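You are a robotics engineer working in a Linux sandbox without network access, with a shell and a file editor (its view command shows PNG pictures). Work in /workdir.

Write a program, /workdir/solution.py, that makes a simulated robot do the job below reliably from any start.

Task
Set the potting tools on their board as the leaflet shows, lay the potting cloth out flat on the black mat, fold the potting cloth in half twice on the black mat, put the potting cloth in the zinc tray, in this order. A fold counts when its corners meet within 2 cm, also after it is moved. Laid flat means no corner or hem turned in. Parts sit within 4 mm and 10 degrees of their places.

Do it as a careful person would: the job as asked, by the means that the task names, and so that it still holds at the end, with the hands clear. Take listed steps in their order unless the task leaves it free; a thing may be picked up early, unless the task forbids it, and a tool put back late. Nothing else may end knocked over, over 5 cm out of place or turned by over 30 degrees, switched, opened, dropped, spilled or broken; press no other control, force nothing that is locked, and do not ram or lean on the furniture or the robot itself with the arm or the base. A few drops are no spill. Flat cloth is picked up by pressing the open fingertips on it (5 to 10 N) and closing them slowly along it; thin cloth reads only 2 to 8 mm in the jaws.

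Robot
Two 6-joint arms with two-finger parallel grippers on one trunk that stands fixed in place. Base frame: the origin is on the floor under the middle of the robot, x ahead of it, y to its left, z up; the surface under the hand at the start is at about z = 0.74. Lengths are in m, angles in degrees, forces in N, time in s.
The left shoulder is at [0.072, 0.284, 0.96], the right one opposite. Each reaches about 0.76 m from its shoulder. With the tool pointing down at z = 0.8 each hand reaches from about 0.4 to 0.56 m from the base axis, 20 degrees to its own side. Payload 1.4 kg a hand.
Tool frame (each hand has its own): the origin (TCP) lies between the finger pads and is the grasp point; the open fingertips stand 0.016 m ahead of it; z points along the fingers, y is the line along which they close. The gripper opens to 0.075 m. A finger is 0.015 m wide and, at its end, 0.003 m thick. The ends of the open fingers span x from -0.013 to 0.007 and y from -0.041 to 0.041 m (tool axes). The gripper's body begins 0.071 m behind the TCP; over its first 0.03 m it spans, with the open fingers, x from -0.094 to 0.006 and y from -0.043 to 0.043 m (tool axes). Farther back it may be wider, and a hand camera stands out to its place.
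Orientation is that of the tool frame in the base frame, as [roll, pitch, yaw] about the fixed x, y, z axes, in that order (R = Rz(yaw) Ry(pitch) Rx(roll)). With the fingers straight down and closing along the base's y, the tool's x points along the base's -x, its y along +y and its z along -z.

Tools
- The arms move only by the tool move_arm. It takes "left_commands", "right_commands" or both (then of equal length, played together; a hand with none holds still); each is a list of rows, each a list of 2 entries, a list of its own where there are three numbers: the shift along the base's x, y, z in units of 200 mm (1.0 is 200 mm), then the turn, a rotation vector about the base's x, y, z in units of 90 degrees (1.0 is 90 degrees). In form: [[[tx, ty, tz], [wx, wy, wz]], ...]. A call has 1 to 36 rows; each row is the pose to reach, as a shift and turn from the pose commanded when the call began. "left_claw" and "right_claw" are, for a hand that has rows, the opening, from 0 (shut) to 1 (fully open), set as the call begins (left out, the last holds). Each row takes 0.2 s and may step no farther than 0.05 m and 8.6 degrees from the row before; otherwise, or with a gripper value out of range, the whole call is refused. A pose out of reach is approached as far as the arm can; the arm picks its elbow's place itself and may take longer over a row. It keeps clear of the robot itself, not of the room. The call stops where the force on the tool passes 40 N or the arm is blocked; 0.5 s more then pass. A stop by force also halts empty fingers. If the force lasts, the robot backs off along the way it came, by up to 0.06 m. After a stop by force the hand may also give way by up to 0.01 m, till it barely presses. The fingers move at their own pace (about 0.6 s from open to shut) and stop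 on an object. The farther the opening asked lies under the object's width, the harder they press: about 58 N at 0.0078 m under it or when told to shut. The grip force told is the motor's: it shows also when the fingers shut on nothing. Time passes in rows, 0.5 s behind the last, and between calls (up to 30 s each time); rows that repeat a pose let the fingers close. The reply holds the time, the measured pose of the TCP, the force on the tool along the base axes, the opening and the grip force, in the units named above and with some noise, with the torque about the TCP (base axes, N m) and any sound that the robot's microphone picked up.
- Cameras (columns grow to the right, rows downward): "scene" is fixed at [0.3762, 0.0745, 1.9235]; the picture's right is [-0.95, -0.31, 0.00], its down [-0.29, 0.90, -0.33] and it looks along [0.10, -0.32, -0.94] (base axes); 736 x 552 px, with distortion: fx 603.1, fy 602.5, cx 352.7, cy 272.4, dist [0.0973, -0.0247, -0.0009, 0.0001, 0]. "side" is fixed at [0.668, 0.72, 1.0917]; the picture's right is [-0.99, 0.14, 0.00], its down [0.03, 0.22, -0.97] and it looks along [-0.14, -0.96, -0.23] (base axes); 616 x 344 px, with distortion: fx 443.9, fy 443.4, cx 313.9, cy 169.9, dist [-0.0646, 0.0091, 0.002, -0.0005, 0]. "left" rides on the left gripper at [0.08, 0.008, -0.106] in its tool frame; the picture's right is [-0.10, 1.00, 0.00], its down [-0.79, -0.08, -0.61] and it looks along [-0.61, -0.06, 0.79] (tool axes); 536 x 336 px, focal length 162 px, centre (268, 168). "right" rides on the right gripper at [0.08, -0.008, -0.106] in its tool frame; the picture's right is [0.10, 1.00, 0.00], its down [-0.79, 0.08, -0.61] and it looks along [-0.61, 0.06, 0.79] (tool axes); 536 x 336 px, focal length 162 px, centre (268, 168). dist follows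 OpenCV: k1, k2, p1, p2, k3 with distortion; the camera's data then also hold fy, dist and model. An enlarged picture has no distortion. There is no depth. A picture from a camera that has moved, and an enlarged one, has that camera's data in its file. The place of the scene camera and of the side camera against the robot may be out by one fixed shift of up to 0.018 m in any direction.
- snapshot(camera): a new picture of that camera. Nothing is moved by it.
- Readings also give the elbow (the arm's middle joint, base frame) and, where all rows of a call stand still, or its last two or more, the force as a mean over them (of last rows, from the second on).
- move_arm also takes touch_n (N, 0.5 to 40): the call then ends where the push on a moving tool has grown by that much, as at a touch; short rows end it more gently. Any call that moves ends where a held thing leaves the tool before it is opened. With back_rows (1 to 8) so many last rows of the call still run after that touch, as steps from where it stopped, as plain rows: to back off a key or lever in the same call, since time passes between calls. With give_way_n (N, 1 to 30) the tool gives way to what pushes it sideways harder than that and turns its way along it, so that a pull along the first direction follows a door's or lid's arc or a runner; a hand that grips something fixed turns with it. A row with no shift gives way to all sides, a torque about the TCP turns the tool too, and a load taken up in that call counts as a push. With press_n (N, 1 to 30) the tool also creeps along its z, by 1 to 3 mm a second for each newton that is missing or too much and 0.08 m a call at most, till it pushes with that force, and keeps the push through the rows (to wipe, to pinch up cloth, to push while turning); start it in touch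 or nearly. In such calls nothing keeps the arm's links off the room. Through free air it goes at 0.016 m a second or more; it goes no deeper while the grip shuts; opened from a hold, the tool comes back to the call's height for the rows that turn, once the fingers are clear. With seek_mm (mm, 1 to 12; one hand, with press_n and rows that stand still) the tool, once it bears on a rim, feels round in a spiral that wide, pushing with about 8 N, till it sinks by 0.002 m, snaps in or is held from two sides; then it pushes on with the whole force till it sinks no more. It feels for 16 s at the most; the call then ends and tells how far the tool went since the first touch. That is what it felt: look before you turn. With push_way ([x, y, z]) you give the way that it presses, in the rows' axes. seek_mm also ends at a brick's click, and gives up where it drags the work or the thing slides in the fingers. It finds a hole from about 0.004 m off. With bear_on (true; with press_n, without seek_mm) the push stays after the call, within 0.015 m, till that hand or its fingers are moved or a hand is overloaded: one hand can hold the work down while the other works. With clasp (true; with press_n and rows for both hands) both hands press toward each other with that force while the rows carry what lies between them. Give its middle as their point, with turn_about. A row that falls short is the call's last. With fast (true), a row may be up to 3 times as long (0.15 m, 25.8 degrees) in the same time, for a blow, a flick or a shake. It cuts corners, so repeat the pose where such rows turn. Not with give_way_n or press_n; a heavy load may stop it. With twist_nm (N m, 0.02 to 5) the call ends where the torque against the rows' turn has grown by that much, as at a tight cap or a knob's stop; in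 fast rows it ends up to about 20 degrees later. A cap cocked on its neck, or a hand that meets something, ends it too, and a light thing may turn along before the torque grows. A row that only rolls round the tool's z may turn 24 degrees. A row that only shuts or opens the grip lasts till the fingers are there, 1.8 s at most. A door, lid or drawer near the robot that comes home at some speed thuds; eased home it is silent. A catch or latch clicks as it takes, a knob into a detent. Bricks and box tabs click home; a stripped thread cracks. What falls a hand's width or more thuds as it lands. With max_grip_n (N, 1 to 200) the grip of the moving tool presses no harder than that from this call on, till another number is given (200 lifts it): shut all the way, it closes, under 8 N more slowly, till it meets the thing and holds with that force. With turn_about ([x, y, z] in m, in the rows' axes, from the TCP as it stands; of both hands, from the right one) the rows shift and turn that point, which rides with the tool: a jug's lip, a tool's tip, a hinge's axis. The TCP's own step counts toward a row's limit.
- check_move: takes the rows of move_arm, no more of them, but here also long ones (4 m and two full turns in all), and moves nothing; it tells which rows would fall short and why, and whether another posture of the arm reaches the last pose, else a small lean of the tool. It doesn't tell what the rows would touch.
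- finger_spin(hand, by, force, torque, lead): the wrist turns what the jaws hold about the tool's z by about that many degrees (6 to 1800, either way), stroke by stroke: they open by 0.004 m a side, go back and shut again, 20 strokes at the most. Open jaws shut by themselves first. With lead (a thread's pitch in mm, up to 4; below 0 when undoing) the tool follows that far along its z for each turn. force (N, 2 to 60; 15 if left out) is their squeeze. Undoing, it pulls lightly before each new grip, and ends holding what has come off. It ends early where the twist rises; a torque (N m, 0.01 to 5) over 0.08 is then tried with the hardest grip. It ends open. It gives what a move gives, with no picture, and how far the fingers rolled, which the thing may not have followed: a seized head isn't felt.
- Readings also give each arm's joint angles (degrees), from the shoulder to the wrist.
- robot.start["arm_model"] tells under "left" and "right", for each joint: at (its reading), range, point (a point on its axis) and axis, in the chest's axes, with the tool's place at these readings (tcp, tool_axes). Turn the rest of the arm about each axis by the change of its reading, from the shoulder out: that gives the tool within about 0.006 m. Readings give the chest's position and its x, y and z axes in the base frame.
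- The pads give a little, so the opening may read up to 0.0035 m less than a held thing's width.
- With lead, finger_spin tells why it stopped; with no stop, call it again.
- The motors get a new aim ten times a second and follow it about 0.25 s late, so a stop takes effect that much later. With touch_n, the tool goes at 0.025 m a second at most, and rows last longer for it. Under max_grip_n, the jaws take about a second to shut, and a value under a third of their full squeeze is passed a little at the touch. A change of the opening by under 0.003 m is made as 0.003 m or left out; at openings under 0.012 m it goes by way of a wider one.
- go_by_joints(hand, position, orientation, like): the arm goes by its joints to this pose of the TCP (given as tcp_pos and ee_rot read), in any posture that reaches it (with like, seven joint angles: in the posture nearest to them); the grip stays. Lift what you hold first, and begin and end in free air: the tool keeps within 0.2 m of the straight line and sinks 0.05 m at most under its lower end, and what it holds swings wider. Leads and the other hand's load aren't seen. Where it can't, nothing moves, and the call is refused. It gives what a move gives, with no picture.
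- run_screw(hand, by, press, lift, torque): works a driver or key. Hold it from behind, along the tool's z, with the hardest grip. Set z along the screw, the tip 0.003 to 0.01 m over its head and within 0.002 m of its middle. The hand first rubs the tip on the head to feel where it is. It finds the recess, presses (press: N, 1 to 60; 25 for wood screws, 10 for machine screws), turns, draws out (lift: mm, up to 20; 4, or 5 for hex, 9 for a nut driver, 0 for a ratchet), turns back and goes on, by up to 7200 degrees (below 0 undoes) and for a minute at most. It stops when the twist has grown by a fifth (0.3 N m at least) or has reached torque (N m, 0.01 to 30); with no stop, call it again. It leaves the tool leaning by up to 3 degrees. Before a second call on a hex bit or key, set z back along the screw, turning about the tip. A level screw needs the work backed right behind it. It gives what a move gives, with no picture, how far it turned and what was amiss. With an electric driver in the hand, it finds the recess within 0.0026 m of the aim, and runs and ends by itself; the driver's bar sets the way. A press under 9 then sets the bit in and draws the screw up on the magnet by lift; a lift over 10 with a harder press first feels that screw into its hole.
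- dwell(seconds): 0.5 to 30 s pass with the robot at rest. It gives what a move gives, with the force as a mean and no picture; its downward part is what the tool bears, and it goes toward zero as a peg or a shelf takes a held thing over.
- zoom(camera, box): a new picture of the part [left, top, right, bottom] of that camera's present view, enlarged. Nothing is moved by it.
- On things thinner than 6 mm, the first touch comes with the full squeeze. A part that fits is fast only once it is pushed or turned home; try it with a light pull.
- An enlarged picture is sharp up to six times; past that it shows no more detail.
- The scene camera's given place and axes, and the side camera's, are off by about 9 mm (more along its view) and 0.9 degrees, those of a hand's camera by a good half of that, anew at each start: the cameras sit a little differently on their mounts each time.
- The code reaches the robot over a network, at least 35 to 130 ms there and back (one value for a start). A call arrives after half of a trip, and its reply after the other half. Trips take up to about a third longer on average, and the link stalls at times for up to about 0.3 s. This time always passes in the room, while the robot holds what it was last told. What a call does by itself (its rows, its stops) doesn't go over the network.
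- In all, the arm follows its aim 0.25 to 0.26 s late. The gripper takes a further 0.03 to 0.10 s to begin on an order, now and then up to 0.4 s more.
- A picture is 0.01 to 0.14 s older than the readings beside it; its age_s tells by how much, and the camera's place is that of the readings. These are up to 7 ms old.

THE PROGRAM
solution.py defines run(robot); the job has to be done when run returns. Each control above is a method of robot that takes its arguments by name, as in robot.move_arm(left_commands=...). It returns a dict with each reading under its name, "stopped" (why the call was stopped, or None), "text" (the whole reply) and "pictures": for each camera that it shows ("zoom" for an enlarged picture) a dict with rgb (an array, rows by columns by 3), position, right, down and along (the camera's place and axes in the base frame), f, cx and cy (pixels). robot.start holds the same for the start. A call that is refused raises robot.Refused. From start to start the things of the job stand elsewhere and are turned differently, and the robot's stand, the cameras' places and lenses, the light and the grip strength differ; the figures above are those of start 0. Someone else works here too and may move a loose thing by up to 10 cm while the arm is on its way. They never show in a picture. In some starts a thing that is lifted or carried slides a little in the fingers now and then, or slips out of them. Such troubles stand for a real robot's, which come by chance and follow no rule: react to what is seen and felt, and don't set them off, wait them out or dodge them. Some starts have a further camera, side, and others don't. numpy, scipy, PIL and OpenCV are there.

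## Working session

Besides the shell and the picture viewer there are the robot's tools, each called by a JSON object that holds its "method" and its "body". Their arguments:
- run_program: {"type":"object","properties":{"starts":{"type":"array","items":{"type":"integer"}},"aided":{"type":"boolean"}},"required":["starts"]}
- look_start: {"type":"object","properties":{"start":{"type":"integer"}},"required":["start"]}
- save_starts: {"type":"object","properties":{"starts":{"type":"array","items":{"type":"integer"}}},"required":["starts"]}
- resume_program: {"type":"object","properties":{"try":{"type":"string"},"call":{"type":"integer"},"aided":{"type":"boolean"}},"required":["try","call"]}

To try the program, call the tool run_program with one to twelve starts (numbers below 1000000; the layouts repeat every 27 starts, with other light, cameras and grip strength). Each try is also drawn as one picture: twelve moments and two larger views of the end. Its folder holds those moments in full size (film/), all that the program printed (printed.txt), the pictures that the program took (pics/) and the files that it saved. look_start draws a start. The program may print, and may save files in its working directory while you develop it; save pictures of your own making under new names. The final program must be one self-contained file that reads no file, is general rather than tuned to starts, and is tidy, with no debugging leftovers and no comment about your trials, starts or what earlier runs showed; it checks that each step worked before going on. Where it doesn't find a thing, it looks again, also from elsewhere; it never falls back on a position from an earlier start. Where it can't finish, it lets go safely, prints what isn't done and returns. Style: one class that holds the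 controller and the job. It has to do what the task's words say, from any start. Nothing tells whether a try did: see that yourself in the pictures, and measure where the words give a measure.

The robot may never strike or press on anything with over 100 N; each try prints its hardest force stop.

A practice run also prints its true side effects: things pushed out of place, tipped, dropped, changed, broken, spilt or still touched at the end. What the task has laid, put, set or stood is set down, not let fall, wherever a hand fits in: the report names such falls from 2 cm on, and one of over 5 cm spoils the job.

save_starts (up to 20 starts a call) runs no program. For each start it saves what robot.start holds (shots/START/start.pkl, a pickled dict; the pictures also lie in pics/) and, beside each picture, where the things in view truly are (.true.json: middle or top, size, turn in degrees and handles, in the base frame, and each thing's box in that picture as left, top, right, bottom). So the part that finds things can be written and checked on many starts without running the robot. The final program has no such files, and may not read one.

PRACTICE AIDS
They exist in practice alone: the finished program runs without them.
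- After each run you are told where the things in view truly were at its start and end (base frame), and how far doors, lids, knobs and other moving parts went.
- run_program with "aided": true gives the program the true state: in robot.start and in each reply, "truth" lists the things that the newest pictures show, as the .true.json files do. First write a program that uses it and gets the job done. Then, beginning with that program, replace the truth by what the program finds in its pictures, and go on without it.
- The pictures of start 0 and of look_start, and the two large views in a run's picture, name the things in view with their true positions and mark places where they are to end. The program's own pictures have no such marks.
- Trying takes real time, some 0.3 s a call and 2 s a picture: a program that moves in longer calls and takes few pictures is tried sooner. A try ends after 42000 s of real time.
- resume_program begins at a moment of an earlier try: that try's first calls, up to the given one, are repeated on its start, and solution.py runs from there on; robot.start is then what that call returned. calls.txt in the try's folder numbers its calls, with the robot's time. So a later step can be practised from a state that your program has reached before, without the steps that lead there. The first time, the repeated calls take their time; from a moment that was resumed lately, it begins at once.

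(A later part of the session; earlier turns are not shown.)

View /workdir/runs/093_start221/film.png

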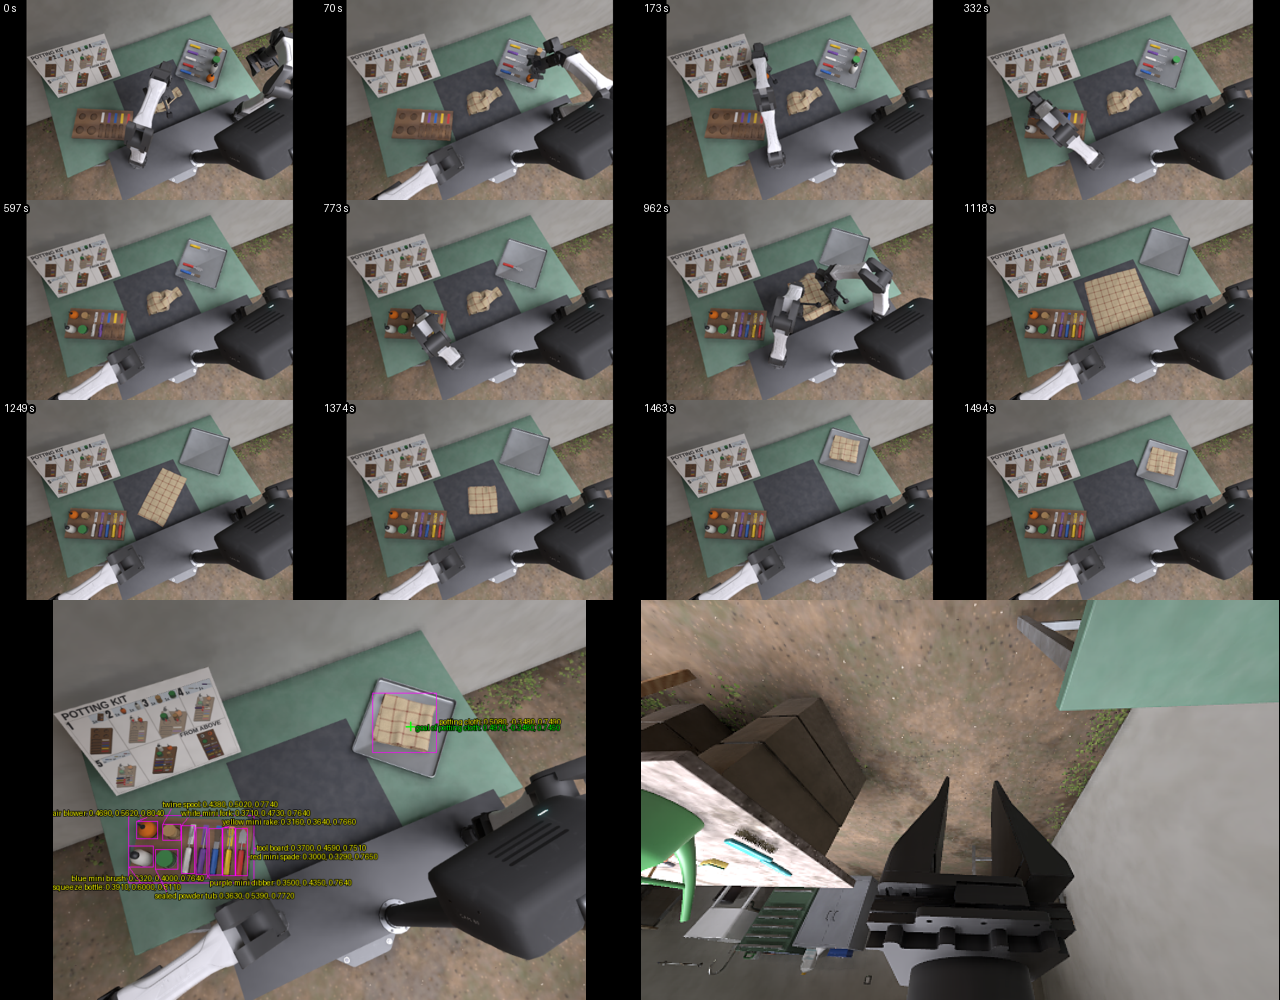

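```bash
cd /workdir; grep -h "def dev_tray" -A14 exp/*.py | head -60; grep -h "def dev_packet" -A12 exp/*.py | head -30; ls runs/09[0-2]*/ | grep -i "tray" | head; grep -h "TRAY\|tray margin" runs/08[5-9]*/dev.txt runs/09*/dev.txt | cut -c1-220 | head -80
```

```text
def dev_tray(j,P,m): v=P.view;log('TRAYED',keepv(j,v,'tray'),'share %.3f margin %.0f slip %.0f'%(v.share,m*1e3,P.slip*1e3),pairs(j),'t %.0f n %d'%(j.reading['clock'],j.robot.n))
def dev_packet(j,v,P,swing): log('PACKET',keepv(j,v,'packet'),'share %.3f'%v.share,np.round(P.sides*1e3).astype(int).tolist(),'swing %d slip %.0f'%(np.degrees(swing),P.slip*1e3),pairs(j))
def tray_name(j): return 'zinc tray' if 'zinc tray' in j.robot.truth else 'kit tray'
def dev_stage(j,name,arg=None):
    j.stage=(name,arg)
    if name=='items':
        log('ITEMS',[dev_seat(j,it)[5:] for it in KIT],'intr %.3f %.3f'%(j.intrusion(j.board,BOARD_HALF),j.intrusion(j.tray,TRAY_HALF)),j.strayed('board'),j.strayed('tray'))
    if name in('fold1','fold2'):
        v=folded_view(j,name);sidepic(j,name,np.r_[v.middle,MAT_Z],.13)
    checkpoint(j,name);times(j)
def dev_done(j):
    j.picture('scene');log('END',[dev_seat(j,it)[5:] for it in KIT],j.strayed('board'),j.strayed('tray'),pairs(j));times(j)
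def dev_pinch(j,h,T):
    if tcloth(j): log('   corner dist',np.round(np.linalg.norm(true_corners(j)[:,:2]+offset(j)-apply(T,FINGERTIP)[:2],axis=1)*1e3).astype(int).tolist())
def dev_fetched(j,g):
def dev_packet(j,v,P,swing): log('PACKET',keepv(j,v,'packet'),'share %.3f'%v.share,np.round(P.sides*1e3).astype(int).tolist(),'swing %d slip %.0f'%(np.degrees(swing),P.slip*1e3),pairs(j))
def tray_name(j): return 'zinc tray' if 'zinc tray' in j.robot.truth else 'kit tray'
def dev_stage(j,name,arg=None):
    j.stage=(name,arg)
    if name=='items':
        log('ITEMS',[dev_seat(j,it)[5:] for it in KIT],'intr %.3f %.3f'%(j.intrusion(j.board,BOARD_HALF),j.intrusion(j.tray,TRAY_HALF)),j.strayed('board'),j.strayed('tray'))
    if name in('fold1','fold2'):
        v=folded_view(j,name);sidepic(j,name,np.r_[v.middle,MAT_Z],.13)
    checkpoint(j,name);times(j)
def dev_done(j):
    j.picture('scene');log('END',[dev_seat(j,it)[5:] for it in KIT],j.strayed('board'),j.strayed('tray'),pairs(j));times(j)
def dev_pinch(j,h,T):
    if tcloth(j): log('   corner dist',np.round(np.linalg.norm(true_corners(j)[:,:2]+offset(j)-apply(T,FINGERTIP)[:2],axis=1)*1e3).astype(int).tolist())
v_054_tray.pkl
v_055_tray.pkl
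v_027_tray.pkl
v_028_tray.pkl
v_047_tray.pkl
v_048_tray.pkl
v_030_tray.pkl
v_031_tray.pkl
v_031_tray.pkl
v_032_tray.pkl
TRAYED 028_tray share 0.257 margin 6 LAYERS s [-1, -6, 0, 0] out [-20, 1, 0, -8] z [13, 5, 5, 3] MAX 23 ADJ 23 t 2046 n 1437
TRAYED 029_tray share 0.258 margin 42 LAYERS s [-9, -5, 0, -3] out [-18, 5, 0, -7] z [13, 5, 5, 3] MAX 24 ADJ 24 t 2066 n 1450
TRAYED 042_tray share 0.256 margin 24 LAYERS s [4, 3, 0, 3] out [-6, 1, 0, -8] z [10, 9, 3, 3] MAX 11 ADJ 9 t 1924 n 1218
TRAYED 043_tray share 0.257 margin 38 LAYERS s [3, 4, 0, 3] out [-7, 0, 0, -9] z [10, 9, 3, 3] MAX 11 ADJ 9 t 1941 n 1230
TRAYED 036_tray share 0.264 margin 10 LAYERS s [-17, -13, 0, -2] out [-12, 9, 0, -3] z [10, 7, 10, 4] MAX 21 ADJ 21 t 1914 n 1225
TRAYED 037_tray share 0.266 margin 25 LAYERS s [-22, -9, 0, -5] out [-4, 13, 0, -2] z [10, 6, 5, 3] MAX 23 ADJ 21 t 1935 n 1237
TRAYED 027_tray share 0.205 margin -225 LAYERS s [1, -4, 0, -3] out [-7, 2, 0, -10] z [12, 3, 3, 1] MAX 14 ADJ 14 t 1599 n 971
TRAYED 030_tray share 0.264 margin 14 LAYERS s [0, -4, 0, 0] out [-6, 2, 0, -5] z [14, 5, 5, 3] MAX 13 ADJ 13 t 1629 n 991
TRAYED 031_tray share 0.264 margin 44 LAYERS s [-1, -3, 0, -1] out [-6, 3, 0, -5] z [14, 5, 5, 3] MAX 13 ADJ 13 t 1650 n 1005
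TRAYED 027_tray share 0.268 margin -232 LAYERS s [5, -2, 0, 11] out [-7, 1, 0, -6] z [5, 5, 1, 1] MAX 15 ADJ 12 t 1525 n 967
TRAYED 030_tray share 0.263 margin 27 LAYERS s [5, -1, 0, 10] out [-9, -1, 0, -4] z [7, 7, 3, 3] MAX 13 ADJ 11 t 1561 n 990
TRAYED 034_tray share 0.258 margin -1 LAYERS s [7, 1, 0, 9] out [-3, 3, 0, -7] z [10, 10, 8, 3] MAX 14 ADJ 12 t 1806 n 1100
TRAYED 035_tray share 0.257 margin 18 LAYERS s [8, 1, 0, 10] out [-2, 2, 0, -6] z [10, 10, 8, 3] MAX 14 ADJ 13 t 1828 n 1114
TRAYED 027_tray share 0.260 margin 28 LAYERS s [-3, 0, 0, 1] out [-6, -1, 0, -9] z [7, 5, 3, 3] MAX 9 ADJ 9 t 1547 n 949
TRAYED 027_tray share 0.269 margin 6 LAYERS s [5, -8, 0, 3] out [-6, 2, 0, -5] z [11, 13, 3, 3] MAX 17 ADJ 15 t 1297 n 814
TRAYED 028_tray share 0.269 margin 29 LAYERS s [8, -7, 0, 7] out [-1, -3, 0, -3] z [11, 13, 3, 3] MAX 17 ADJ 16 t 1319 n 828
TRAYED 024_tray share 0.258 margin 39 LAYERS s [6, 1, 0, 5] out [-7, 2, 0, -5] z [7, 5, 3, 3] MAX 11 ADJ 11 t 1405 n 852
TRAYED 029_tray share 0.252 margin 13 LAYERS s [2, 1, 0, 3] out [-6, 1, 0, -5] z [11, 10, 8, 5] MAX 8 ADJ 7 t 2041 n 1377
TRAYED 030_tray share 0.256 margin 37 LAYERS s [1, 1, 0, 1] out [-6, 1, 0, -6] z [11, 11, 9, 5] MAX 9 ADJ 8 t 2061 n 1391
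TRAYED 035_tray share 0.277 margin 15 LAYERS s [23, -3, 0, 24] out [-24, 1, 0, -16] z [12, 9, 3, 4] MAX 36 ADJ 36 t 1711 n 1025
TRAYED 036_tray share 0.275 margin 35 LAYERS s [18, -4, 0, 20] out [-28, 1, 0, -20] z [12, 9, 3, 4] MAX 36 ADJ 36 t 1730 n 1039
TRAYED 043_tray share 0.262 margin -1 LAYERS s [-1, 3, 0, 3] out [-9, -1, 0, -10] z [8, 5, 3, 3] MAX 11 ADJ 10 t 2192 n 1318
TRAYED 044_tray share 0.263 margin 23 LAYERS s [-6, 2, 0, -2] out [-8, -3, 0, -10] z [8, 5, 3, 3] MAX 11 ADJ 10 t 2214 n 1333
TRAYED 027_tray share 0.262 margin 43 LAYERS s [4, 1, 0, 6] out [-7, 1, 0, -6] z [9, 9, 4, 3] MAX 10 ADJ 8 t 1773 n 1203
TRAYED 025_tray share 0.402 margin -120 {'01': [-2, 2, -1], '23': [-5, -9, 3]} t 1400 n 902
TRAYED 026_tray share 0.392 margin -37 {'01': [0, 3, -2], '23': [-1, -5, 2]} t 1422 n 917
TRAYED 027_tray share 0.391 margin -32 {'01': [-2, 1, -1], '23': [-1, -5, 1]} t 1440 n 931
TRAYED 028_tray share 0.392 margin -28 {'01': [-3, 3, -2], '23': [-1, -5, 1]} t 1459 n 945
TRAYED 042_tray share 0.267 margin -227 LAYERS s [9, 1, 0, 7] out [-9, -1, 0, -12] z [4, 2, 1, 1] MAX 14 ADJ 14 t 2251 n 1421
TRAYED 045_tray share 0.268 margin -227 LAYERS s [9, 1, 0, 7] out [-9, -1, 0, -12] z [4, 2, 1, 1] MAX 14 ADJ 14 t 2281 n 1443
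TRAYED 048_tray share 0.259 margin 11 LAYERS s [5, -2, 0, 9] out [-11, -1, 0, -10] z [6, 5, 3, 3] MAX 14 ADJ 13 t 2325 n 1475
TRAYED 049_tray share 0.258 margin 27 LAYERS s [3, -2, 0, 7] out [-12, -1, 0, -13] z [6, 5, 3, 3] MAX 15 ADJ 15 t 2346 n 1489
TRAYED 033_tray share 0.259 margin -2 slip 7 LAYERS s [4, 1, 0, 8] out [-7, -1, 0, -7] z [22, 12, 11, 3] MAX 19 ADJ 19 t 1790 n 1019
TRAYED 034_tray share 0.258 margin 29 slip 8 LAYERS s [7, 1, 0, 10] out [-6, -1, 0, -4] z [22, 12, 10, 3] MAX 19 ADJ 19 t 1816 n 1033
TRAYED 028_tray share 0.257 margin 33 slip 3 LAYERS s [2, -1, 0, 0] out [-7, 0, 0, -11] z [7, 6, 4, 3] MAX 12 ADJ 11 t 1520 n 973
TRAYED 067_tray share 0.261 margin 37 slip 10 LAYERS s [-1, -8, 0, 2] out [-8, 1, 0, -9] z [12, 15, 8, 3] MAX 19 ADJ 12 t 2466 n 1523
TRAYED 043_tray share 0.262 margin 0 slip 3 LAYERS s [-5, -7, 0, 0] out [-3, 6, 0, -3] z [13, 8, 9, 7] MAX 11 ADJ 10 t 2066 n 1243
TRAYED 044_tray share 0.261 margin 20 slip 4 LAYERS s [-6, -5, 0, -1] out [-4, 7, 0, -3] z [13, 8, 9, 6] MAX 12 ADJ 12 t 2088 n 1257
TRAYED 028_tray share 0.229 margin 22 slip 7 LAYERS s [-1, -4, 0, 5] out [-4, 0, 0, -4] z [10, 11, 11, 3] MAX 13 ADJ 10 t 1812 n 1404
TRAYED 029_tray share 0.227 margin 25 slip 6 LAYERS s [-3, -5, 0, 3] out [-4, 1, 0, -6] z [10, 10, 10, 3] MAX 12 ADJ 9 t 1832 n 1417
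TRAYED 031_tray share 0.262 margin 1 slip 8 LAYERS s [-1, -2, 0, 4] out [-4, 1, 0, -5] z [9, 7, 4, 3] MAX 9 ADJ 8 t 1695 n 989
TRAYED 032_tray share 0.261 margin 24 slip 7 LAYERS s [0, -3, 0, 6] out [-4, 1, 0, -2] z [9, 7, 4, 3] MAX 10 ADJ 8 t 1719 n 1002
TRAYED 062_tray share 0.264 margin 0 slip 3 LAYERS s [0, -8, 0, 3] out [-7, 3, 0, -5] z [15, 5, 4, 3] MAX 16 ADJ 16 t 2491 n 1443
TRAYED 063_tray share 0.264 margin 30 slip 3 LAYERS s [3, -8, 0, 5] out [-6, -2, 0, -3] z [15, 5, 4, 3] MAX 16 ADJ 16 t 2516 n 1457
TRAYED 034_tray share 0.265 margin -11 slip 0 LAYERS s [-3, 3, 0, -2] out [-2, -6, 0, 3] z [10, 8, 4, 3] MAX 11 ADJ 9 t 1716 n 1063
TRAYED 035_tray share 0.263 margin 28 slip 0 LAYERS s [-3, 4, 0, -3] out [-3, -5, 0, 2] z [10, 8, 4, 3] MAX 11 ADJ 9 t 1732 n 1075
TRAYED 054_tray share 0.255 margin 3 slip 6 LAYERS s [0, -6, 0, 8] out [0, -4, 0, 3] z [13, 11, 6, 3] MAX 17 ADJ 13 t 2231 n 1325
TRAYED 055_tray share 0.255 margin 34 slip 6 LAYERS s [0, -5, 0, 7] out [0, -5, 0, 6] z [13, 11, 6, 3] MAX 18 ADJ 13 t 2250 n 1339
TRAYED 027_tray share 0.266 margin 10 slip 4 LAYERS s [-7, -13, 0, 2] out [-6, 0, 0, -6] z [8, 4, 3, 3] MAX 16 ADJ 13 t 1395 n 855
TRAYED 028_tray share 0.265 margin 23 slip 4 LAYERS s [-3, -10, 0, 5] out [-9, -8, 0, -4] z [8, 4, 3, 3] MAX 15 ADJ 12 t 1412 n 866
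TRAYED 047_tray share 0.259 margin 19 slip 4 LAYERS s [6, 7, 0, 15] out [14, 25, 0, 20] z [29, 7, 7, 5] MAX 27 ADJ 26 t 2098 n 1314
TRAYED 048_tray share 0.260 margin 40 slip 4 LAYERS s [11, 15, 0, 22] out [10, 21, 0, 14] z [29, 7, 7, 5] MAX 27 ADJ 26 t 2119 n 1328
TRAYED 030_tray share 0.263 margin 11 slip 3 LAYERS s [-2, -10, 0, 0] out [-4, 1, 0, -6] z [9, 6, 4, 3] MAX 12 ADJ 10 t 1458 n 899
TRAYED 031_tray share 0.263 margin 31 slip 2 LAYERS s [-4, -8, 0, -3] out [-2, 7, 0, -4] z [9, 6, 4, 3] MAX 13 ADJ 10 t 1476 n 910
TRAYED 031_tray share 0.258 margin -3 slip 5 LAYERS s [7, -7, 0, 3] out [-14, -2, 0, -6] z [10, 5, 4, 3] MAX 19 ADJ 19 t 1550 n 952
TRAYED 032_tray share 0.257 margin 33 slip 4 LAYERS s [-2, -8, 0, 0] out [-15, 3, 0, -6] z [10, 5, 4, 3] MAX 19 ADJ 19 t 1570 n 965
TRAYED 030_tray share 0.265 margin 17 slip 8 LAYERS s [7, 0, 0, 16] out [-4, 1, 0, 2] z [10, 7, 5, 3] MAX 17 ADJ 16 t 1622 n 1004
TRAYED 031_tray share 0.265 margin 31 slip 8 LAYERS s [6, 0, 0, 16] out [-6, 1, 0, 0] z [10, 7, 5, 3] MAX 16 ADJ 16 t 1642 n 1018
TRAYED 038_tray share 0.262 margin 2 slip 3 LAYERS s [1, -9, 0, 0] out [-4, 3, 0, -1] z [9, 5, 4, 3] MAX 13 ADJ 13 t 2162 n 1340
TRAYED 039_tray share 0.262 margin 29 slip 2 LAYERS s [-1, -8, 0, -1] out [-5, 6, 0, -2] z [9, 5, 4, 3] MAX 14 ADJ 14 t 2182 n 1352
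TRAYED 033_tray share 0.258 margin 7 slip 6 LAYERS s [2, 2, 0, 3] out [-5, 1, 0, -9] z [8, 6, 4, 3] MAX 10 ADJ 9 t 1519 n 921
TRAYED 034_tray share 0.261 margin 35 slip 7 LAYERS s [0, 2, 0, -1] out [-5, 0, 0, -9] z [8, 6, 4, 3] MAX 10 ADJ 9 t 1543 n 937
TRAYED 038_tray share 0.259 margin 5 slip 3 LAYERS s [3, -4, 0, 3] out [-5, 2, 0, -5] z [8, 8, 4, 3] MAX 11 ADJ 9 t 1666 n 1058
TRAYED 039_tray share 0.258 margin 32 slip 2 LAYERS s [2, -2, 0, 2] out [-5, 4, 0, -5] z [8, 8, 4, 3] MAX 10 ADJ 9 t 1687 n 1072
TRAYED 036_tray share 0.258 margin 22 slip 7 LAYERS s [6, 0, 0, 5] out [-10, -1, 0, -10] z [9, 5, 3, 3] MAX 13 ADJ 12 t 1624 n 1030
TRAYED 037_tray share 0.258 margin 34 slip 7 LAYERS s [9, 1, 0, 8] out [-9, -1, 0, -8] z [9, 5, 4, 3] MAX 13 ADJ 12 t 1644 n 1044
TRAYED 031_tray share 0.261 margin -2 slip 1 LAYERS s [-3, -9, 0, -2] out [-7, 2, 0, -5] z [10, 5, 5, 3] MAX 12 ADJ 12 t 1599 n 988
TRAYED 032_tray share 0.260 margin 16 slip 2 LAYERS s [-6, -7, 0, -3] out [-8, 6, 0, -3] z [10, 5, 5, 3] MAX 15 ADJ 15 t 1621 n 1002
TRAYED 058_tray share 0.259 margin 2 slip 5 LAYERS s [5, 2, 0, 7] out [-3, -2, 0, -8] z [9, 5, 3, 3] MAX 11 ADJ 11 t 2403 n 1447
TRAYED 059_tray share 0.260 margin 36 slip 5 LAYERS s [4, 1, 0, 4] out [-5, -2, 0, -10] z [9, 5, 3, 3] MAX 11 ADJ 11 t 2425 n 1461
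TRAYED 028_tray share 0.260 margin 7 slip 4 LAYERS s [5, -1, 0, 8] out [-8, 1, 0, -8] z [7, 7, 5, 3] MAX 13 ADJ 12 t 1503 n 912
TRAYED 029_tray share 0.259 margin 31 slip 5 LAYERS s [9, -2, 0, 11] out [-5, 1, 0, -3] z [7, 7, 5, 3] MAX 14 ADJ 12 t 1525 n 925
TRAYED 049_tray share 0.266 margin 17 slip 4 LAYERS s [-3, -9, 0, 2] out [-3, 5, 0, -3] z [9, 9, 6, 4] MAX 14 ADJ 11 t 2157 n 1301
TRAYED 050_tray share 0.266 margin 40 slip 4 LAYERS s [-4, -7, 0, 2] out [-2, 6, 0, -3] z [9, 9, 6, 4] MAX 14 ADJ 10 t 2179 n 1316
TRAYED 033_tray share 0.271 margin 41 slip 8  t 1631 n 980
TRAYED 056_tray share 0.258 margin 27 slip 3  t 2473 n 1514
TRAYED 078_tray share 0.258 margin 11 slip 4  t 2880 n 1700
TRAYED 079_tray share 0.257 margin 41 slip 4  t 2898 n 1712
TRAYED 037_tray share 0.263 margin 9 slip 5  t 1752 n 1030
TRAYED 038_tray share 0.263 margin 37 slip 5  t 1770 n 1042
```

```bash
cd /workdir; cat > tmp/e4.py <<'E'
from ed import *
sub('src/e_cloth_vision.py','PATIENCE = 4800','PATIENCE = 8000')
sub('src/k_items.py','''            self.review([item for item in KIT if tries[item.name] < 7 and item.name not in self.inspected])
            waiting = [item for item in KIT if item.name not in self.seated and tries[item.name] < 7]
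''','''            hopeful = [item for item in KIT if tries[item.name] < 10]
            self.review([item for item in hopeful if item.name not in self.inspected])
            waiting = [item for item in hopeful if item.name not in self.seated]
''')
E
PYTHONPATH=. python tmp/e4.py; cat solution.py; cat src/z_run.py; head -3 runs/095_start216/calls.txt; tail -3 runs/095_start216/calls.txt; cat runs/095_start216/printed.txt | head; grep -n "30[4-7]\.[0-9] s" runs/093_start216/calls.txt; ./fin.sh tmp/final.py; python - <<'E'
s=open('/workdir/tmp/final.py').read()
s=s[:s.index('def run(robot)')]+'''def run(robot):
    j = PottingJob(robot)
    print(j.take_bearings(), j.reading["clock"])
    for n, P in j.poses.items(): print(n, P[:3, 3].round(3), n in j.seated)
'''
open('/workdir/solution.py','w').write(s)
E
```

```text
import pickle
def run(robot):
    out={'start':robot.start}
    for c in ('left','scene'): out[c]=robot.snapshot(camera=c)
    out['z']=robot.zoom(camera='left',box=[200,100,340,240])
    out['z2']=robot.zoom(camera='left',box=[235,140,305,220])
    pickle.dump(out,open('o.pkl','wb'))


def run(robot):
    undone = PottingJob(robot).perform()
    print("Not done: " + "; ".join(undone) if undone else "The job is done.")
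1 0.8 s go_by_joints
2 1.5 s go_by_joints
3 7.5 s move_arm
196 306.6 s snapshot
197 306.6 s zoom
198 306.7 s zoom
191:191 304.7 s move_arm
192:192 306.2 s move_arm
193:193 306.3 s zoom
194:194 306.5 s zoom
195:195 307.7 s move_arm
unknown self: set() unused methods: {'perform', '__init__'}
unused globals {'run', 'side', 'nominal_mount'}
```

{"method": "resume_program", "body": {"try": "093_start216", "call": 194}}

```text
start 216: the program crashed; ended at 306 s after 0 calls; force stops 0; side effects: none; picture: runs/096_start216/film.png
truly, at the start (base frame, m): tool board middle [0.71, -0.031, 0.75], turned -32.0 degrees; red mini spade middle [0.221, -0.808, 0.753], turned 48.0 degrees; yellow mini rake middle [0.099, -0.701, 0.754], turned 48.0 degrees; blue mini brush middle [0.259, -0.846, 0.753], turned 48.0 degrees; purple mini dibber middle [0.139, -0.737, 0.753], turned 48.0 degrees; white mini fork middle [0.181, -0.772, 0.753], turned 48.0 degrees; squeeze bottle middle [0.295, -0.7, 0.807], turned -42.0 degrees; air blower middle [0.35, -0.749, 0.8], turned -42.0 degrees; sealed powder tub middle [0.24, -0.65, 0.767], turned -42.0 degrees; twine spool middle [0.185, -0.601, 0.769], turned -42.0 degrees; potting cloth middle [0.306, -0.308, 0.765], its own corners [[0.324, -0.184, 0.75], [0.304, -0.301, 0.743], [0.292, -0.449, 0.743], [0.31, -0.214, 0.779]], 21% lying open; black mat top [0.379, -0.308, 0.742], turned -135.0 degrees; kit tray top [0.211, -0.738, 0.744], turned -42.0 degrees; zinc tray middle [0.211, -0.738, 0.748], turned -42.0 degrees
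truly, at the end (base frame, m): tool board middle [0.596, 0.072, 0.75], turned -21.0 degrees; red mini spade middle [0.221, -0.808, 0.753], turned 48.0 degrees; yellow mini rake middle [0.099, -0.701, 0.754], turned 48.0 degrees; blue mini brush middle [0.259, -0.846, 0.753], turned 48.0 degrees; purple mini dibber middle [0.139, -0.737, 0.753], turned 48.0 degrees; white mini fork middle [0.181, -0.772, 0.753], turned 48.0 degrees; squeeze bottle middle [0.606, 0.214, 0.811], turned -18.0 degrees; air blower middle [0.686, 0.183, 0.804], turned -22.0 degrees; sealed powder tub middle [0.24, -0.65, 0.767], turned -42.0 degrees; twine spool middle [0.367, -0.047, 0.767], turned -17.0 degrees; potting cloth middle [0.306, -0.308, 0.765], its own corners [[0.324, -0.184, 0.75], [0.304, -0.301, 0.743], [0.292, -0.449, 0.743], [0.31, -0.214, 0.779]], 21% lying open; black mat top [0.379, -0.308, 0.742], turned -135.0 degrees; kit tray top [0.211, -0.738, 0.744], turned -42.0 degrees; zinc tray middle [0.211, -0.738, 0.748], turned -42.0 degrees
Traceback (most recent call last):
  File "solution.py", line 3426, in run
    j = PottingJob(robot)
  File "solution.py", line 1307, in __init__
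    self.scene, self.scene_pose = camera_of(robot.start["pictures"]["scene"]), None
                                            ~~~~~~~~~~~~~~~~~~~~~~~^^^^^^^^^
KeyError: 'scene'
```

```bash
cd /workdir; grep -n "def __init__" -A22 tmp/final.py; python - <<'E'
s=open('/workdir/tmp/final.py').read()
s=s[:s.index('def run(robot)')]+'''def run(robot):
    for c in ("scene", "left", "right"):
        robot.start["pictures"][c] = robot.snapshot(camera=c)["pictures"][c]
    j = PottingJob(robot)
    print(j.take_bearings(), j.reading["clock"])
    for n, P in j.poses.items(): print(n, P[:3, 3].round(3), n in j.seated)
'''
open('/workdir/solution.py','w').write(s)
E
python - <<'E'
import pickle
o=pickle.load(open('/workdir/runs/095_start216/o.pkl','rb'));print(o['start'].keys())
E
```

```text
1298:    def __init__(self, robot):
1299-        self.robot = robot
1300-        self.reading = robot.start
1301-        self.errors = {h: np.zeros(len(ERROR_SPREAD)) for h in HANDS}
1302-        self.band = {h: np.tile(FRICTION_BAND, (2, 1)) for h in HANDS}
1303-        self.aim = {h: self.motor_angles(h) for h in HANDS}
1304-        self.sense = {h: np.zeros(6) for h in HANDS}
1305-        self.aim_lost, self.parking = dict.fromkeys(HANDS, True), dict.fromkeys(HANDS, PARKED)
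1306-        self.gains = {name: colour_gain(p["rgb"]) for name, p in robot.start["pictures"].items()}
1307-        self.scene, self.scene_pose = camera_of(robot.start["pictures"]["scene"]), None
1308-        self.mat = self.board = self.tray = None
1309-        self.poses, self.first_seen, self.rolls, self.decoys = {}, {}, {}, []
1310-        self.handled, self.delivered, self.seated, self.inspected = set(), set(), set(), set()
1311-        self.ground, self.heap, self.homes = None, [], {}
1312-
1313-    # ------------------------------------------------------------ moving
1314-
1315-    def motor_angles(self, hand):
1316-        return solve_arm(hand, read_pose(self.reading, hand))[0]
1317-
1318-    def where(self, hand):
1319-        return true_pose(hand, self.errors[hand], self.motor_angles(hand), self.sense[hand])
1320-
dict_keys(['stopped', 'text', 'clock', 'left_tcp_pos', 'left_ee_rot', 'left_ft_force', 'left_ft_torque', 'left_finger_gap', 'left_grip_force', 'left_joint angles', 'left_elbow', 'right_tcp_pos', 'right_ee_rot', 'right_ft_force', 'right_ft_torque', 'right_finger_gap', 'right_grip_force', 'right_joint angles', 'right_elbow', 'chest position', 'chest axes', '1.91 times; it has an f, cx and cy of its own', 'truth', 'pictures', 'arm_model'])
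```

{"method": "resume_program", "body": {"try": "093_start216", "call": 194}}

```text
start 216: the program ran to its end; ended at 393 s after 56 calls; force stops 0; side effects: none; picture: runs/097_start216/film.png
truly, at the start (base frame, m): tool board middle [0.71, -0.031, 0.75], turned -32.0 degrees; red mini spade middle [0.221, -0.808, 0.753], turned 48.0 degrees; yellow mini rake middle [0.099, -0.701, 0.754], turned 48.0 degrees; blue mini brush middle [0.259, -0.846, 0.753], turned 48.0 degrees; purple mini dibber middle [0.139, -0.737, 0.753], turned 48.0 degrees; white mini fork middle [0.181, -0.772, 0.753], turned 48.0 degrees; squeeze bottle middle [0.295, -0.7, 0.807], turned -42.0 degrees; air blower middle [0.35, -0.749, 0.8], turned -42.0 degrees; sealed powder tub middle [0.24, -0.65, 0.767], turned -42.0 degrees; twine spool middle [0.185, -0.601, 0.769], turned -42.0 degrees; potting cloth middle [0.306, -0.308, 0.765], its own corners [[0.324, -0.184, 0.75], [0.304, -0.301, 0.743], [0.292, -0.449, 0.743], [0.31, -0.214, 0.779]], 21% lying open; black mat top [0.379, -0.308, 0.742], turned -135.0 degrees; kit tray top [0.211, -0.738, 0.744], turned -42.0 degrees; zinc tray middle [0.211, -0.738, 0.748], turned -42.0 degrees
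truly, at the end (base frame, m): tool board middle [0.596, 0.072, 0.75], turned -21.0 degrees; red mini spade middle [0.221, -0.808, 0.753], turned 48.0 degrees; yellow mini rake middle [0.099, -0.701, 0.754], turned 48.0 degrees; blue mini brush middle [0.259, -0.846, 0.753], turned 48.0 degrees; purple mini dibber middle [0.139, -0.737, 0.753], turned 48.0 degrees; white mini fork middle [0.181, -0.772, 0.753], turned 48.0 degrees; squeeze bottle middle [0.606, 0.214, 0.811], turned -18.0 degrees; air blower middle [0.686, 0.183, 0.804], turned -22.0 degrees; sealed powder tub middle [0.24, -0.65, 0.767], turned -42.0 degrees; twine spool middle [0.367, -0.047, 0.767], turned -17.0 degrees; potting cloth middle [0.306, -0.308, 0.765], its own corners [[0.324, -0.184, 0.75], [0.304, -0.301, 0.743], [0.292, -0.449, 0.743], [0.31, -0.214, 0.779]], 21% lying open; black mat top [0.379, -0.308, 0.742], turned -135.0 degrees; kit tray top [0.211, -0.738, 0.744], turned -42.0 degrees; zinc tray middle [0.211, -0.738, 0.748], turned -42.0 degrees
True 386.7
squeeze bottle [0.606 0.208 0.822] False
air blower [0.685 0.176 0.807] False
twine spool [ 0.367 -0.05   0.777] False
powder tub [ 0.234 -0.652  0.781] False
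purple dibber [ 0.111 -0.762  0.753] False
blue brush [ 0.23  -0.871  0.753] False
yellow rake [ 0.071 -0.725  0.753] False
red spade [ 0.191 -0.835  0.753] False
white fork [ 0.145 -0.807  0.754] False
```

```bash
cd /workdir; (timeout 200 python t144.py 2>&1 | tail -3 | cut -c1-200) & (timeout 200 python t177.py 2>&1 | tail -3 | cut -c1-200); wait; ./fin.sh; cp solution.py tmp/solution_098.py; rm -rf tmp/src_098; cp -r src tmp/src_098; python -c "import ast;t=ast.parse(open('solution.py').read());print([n.name for n in t.body if isinstance(n,ast.ClassDef)])"; grep -n "log(\|dev_\|open(\|pickle\|print(" solution.py; grep -n "nominal_mount" solution.py; head -30 solution.py
```

```text
    show(sorted(glob.glob(d+'/v_*smooth*'))[-1]);w=j.fold_once();print('fold1',w)
         ~~~~~~~~~~~~~~~~~~~~~~~~~~~~~~~~~~^^^^
IndexError: list index out of range
       [0.   , 0.   , 1.   , 0.778],
       [0.   , 0.   , 0.   , 1.   ]])} 45.4
False
unknown self: set() unused methods: {'__init__', 'perform'}
unused globals {'side', 'nominal_mount', 'run'}
['PottingJob']
204:# Ranges of log(red / green), log(blue / green) and log(green), with the softness of the first two.
231:    greenness, warmth = green ** 2 / (red * blue), np.log(red / blue)
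242:    logs = np.log(cam.image + 8)
983:        tones = np.log(sample(cam.image, line + np.arange(-6, 7)[:, None, None] * across).max(2) + 8)
996:        return np.abs(np.diff(np.log(sample(cam.image, project(cam, strip)).mean((0, 2)) + 8))).sum()
1198:        left, middle, right = (np.log(sample(cam.image, project(cam, placed(poses, lines + s * beside))).mean(2) + 30) for s in (-1, 0, 1))
3411:                print("Interrupted:", trouble)
3427:    print("Not done: " + "; ".join(undone) if undone else "The job is done.")
475:def nominal_mount(hand):
481:MOUNT = {h: nominal_mount(h) for h in HANDS}
"""Potting kit: set the tools on their board, spread the cloth, fold it twice, put it in the tray."""
import functools
import itertools
import math
import re
from types import SimpleNamespace as NS

import cv2
import numpy as np
from scipy import interpolate, ndimage, optimize
from scipy.spatial import cKDTree
from scipy.spatial.transform import Rotation

HANDS = ("left", "right")
SIDE = {"left": 1.0, "right": -1.0}
OTHER = {"left": "right", "right": "left"}
UP = np.array([0.0, 0.0, 1.0])


# ---------------------------------------------------------------- geometry

def unit(v):
    v = np.asarray(v, float)
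    return v / (np.linalg.norm(v) + 1e-12)


def norm(v):
    return float(np.linalg.norm(v))
```

```bash
cd /workdir; head -5 t144.py | cut -c1-200; grep -n "^[A-Za-z].*\bside\b" solution.py | cut -c1-170; grep -n -i "#.*\(start\|trial\|run \|earlier\|tried\|showed\|debug\|todo\)" solution.py | cut -c1-200; grep -n -i '""".*\(trial\|earlier\|debug\|todo\)' solution.py | cut -c1-160; for m in functools itertools re interpolate ndimage optimize cKDTree; do echo $m $(grep -c "\b$m\b" solution.py); done; awk 'length>165' solution.py | wc -l; wc -l solution.py
```

```text
# smoke test of the cloth stage on painted views
exec(open('t107.py').read().split("if __name__")[0]);VERB=True
import re
for n in set(re.findall(r'\b(dev_\w+)\(',''.join(open(f).read() for f in glob.glob('src/*.py')))): globals()[n]=lambda *a: None
def vl(f):
639:STANCES = np.array([turn([side, 0, 0]) @ hand_axes(yaw, lean, 0.0) for yaw in np.radians(np.arange(-112, 113, 14))
641:NEAR_TURNS = np.array([turn([side, 0, 0]) @ turn([0, lean, 0]) for lean in np.radians(np.arange(-48, 49, 6))
functools 2
itertools 20
re 2
interpolate 2
ndimage 14
optimize 2
cKDTree 5
1
3427 solution.py
```

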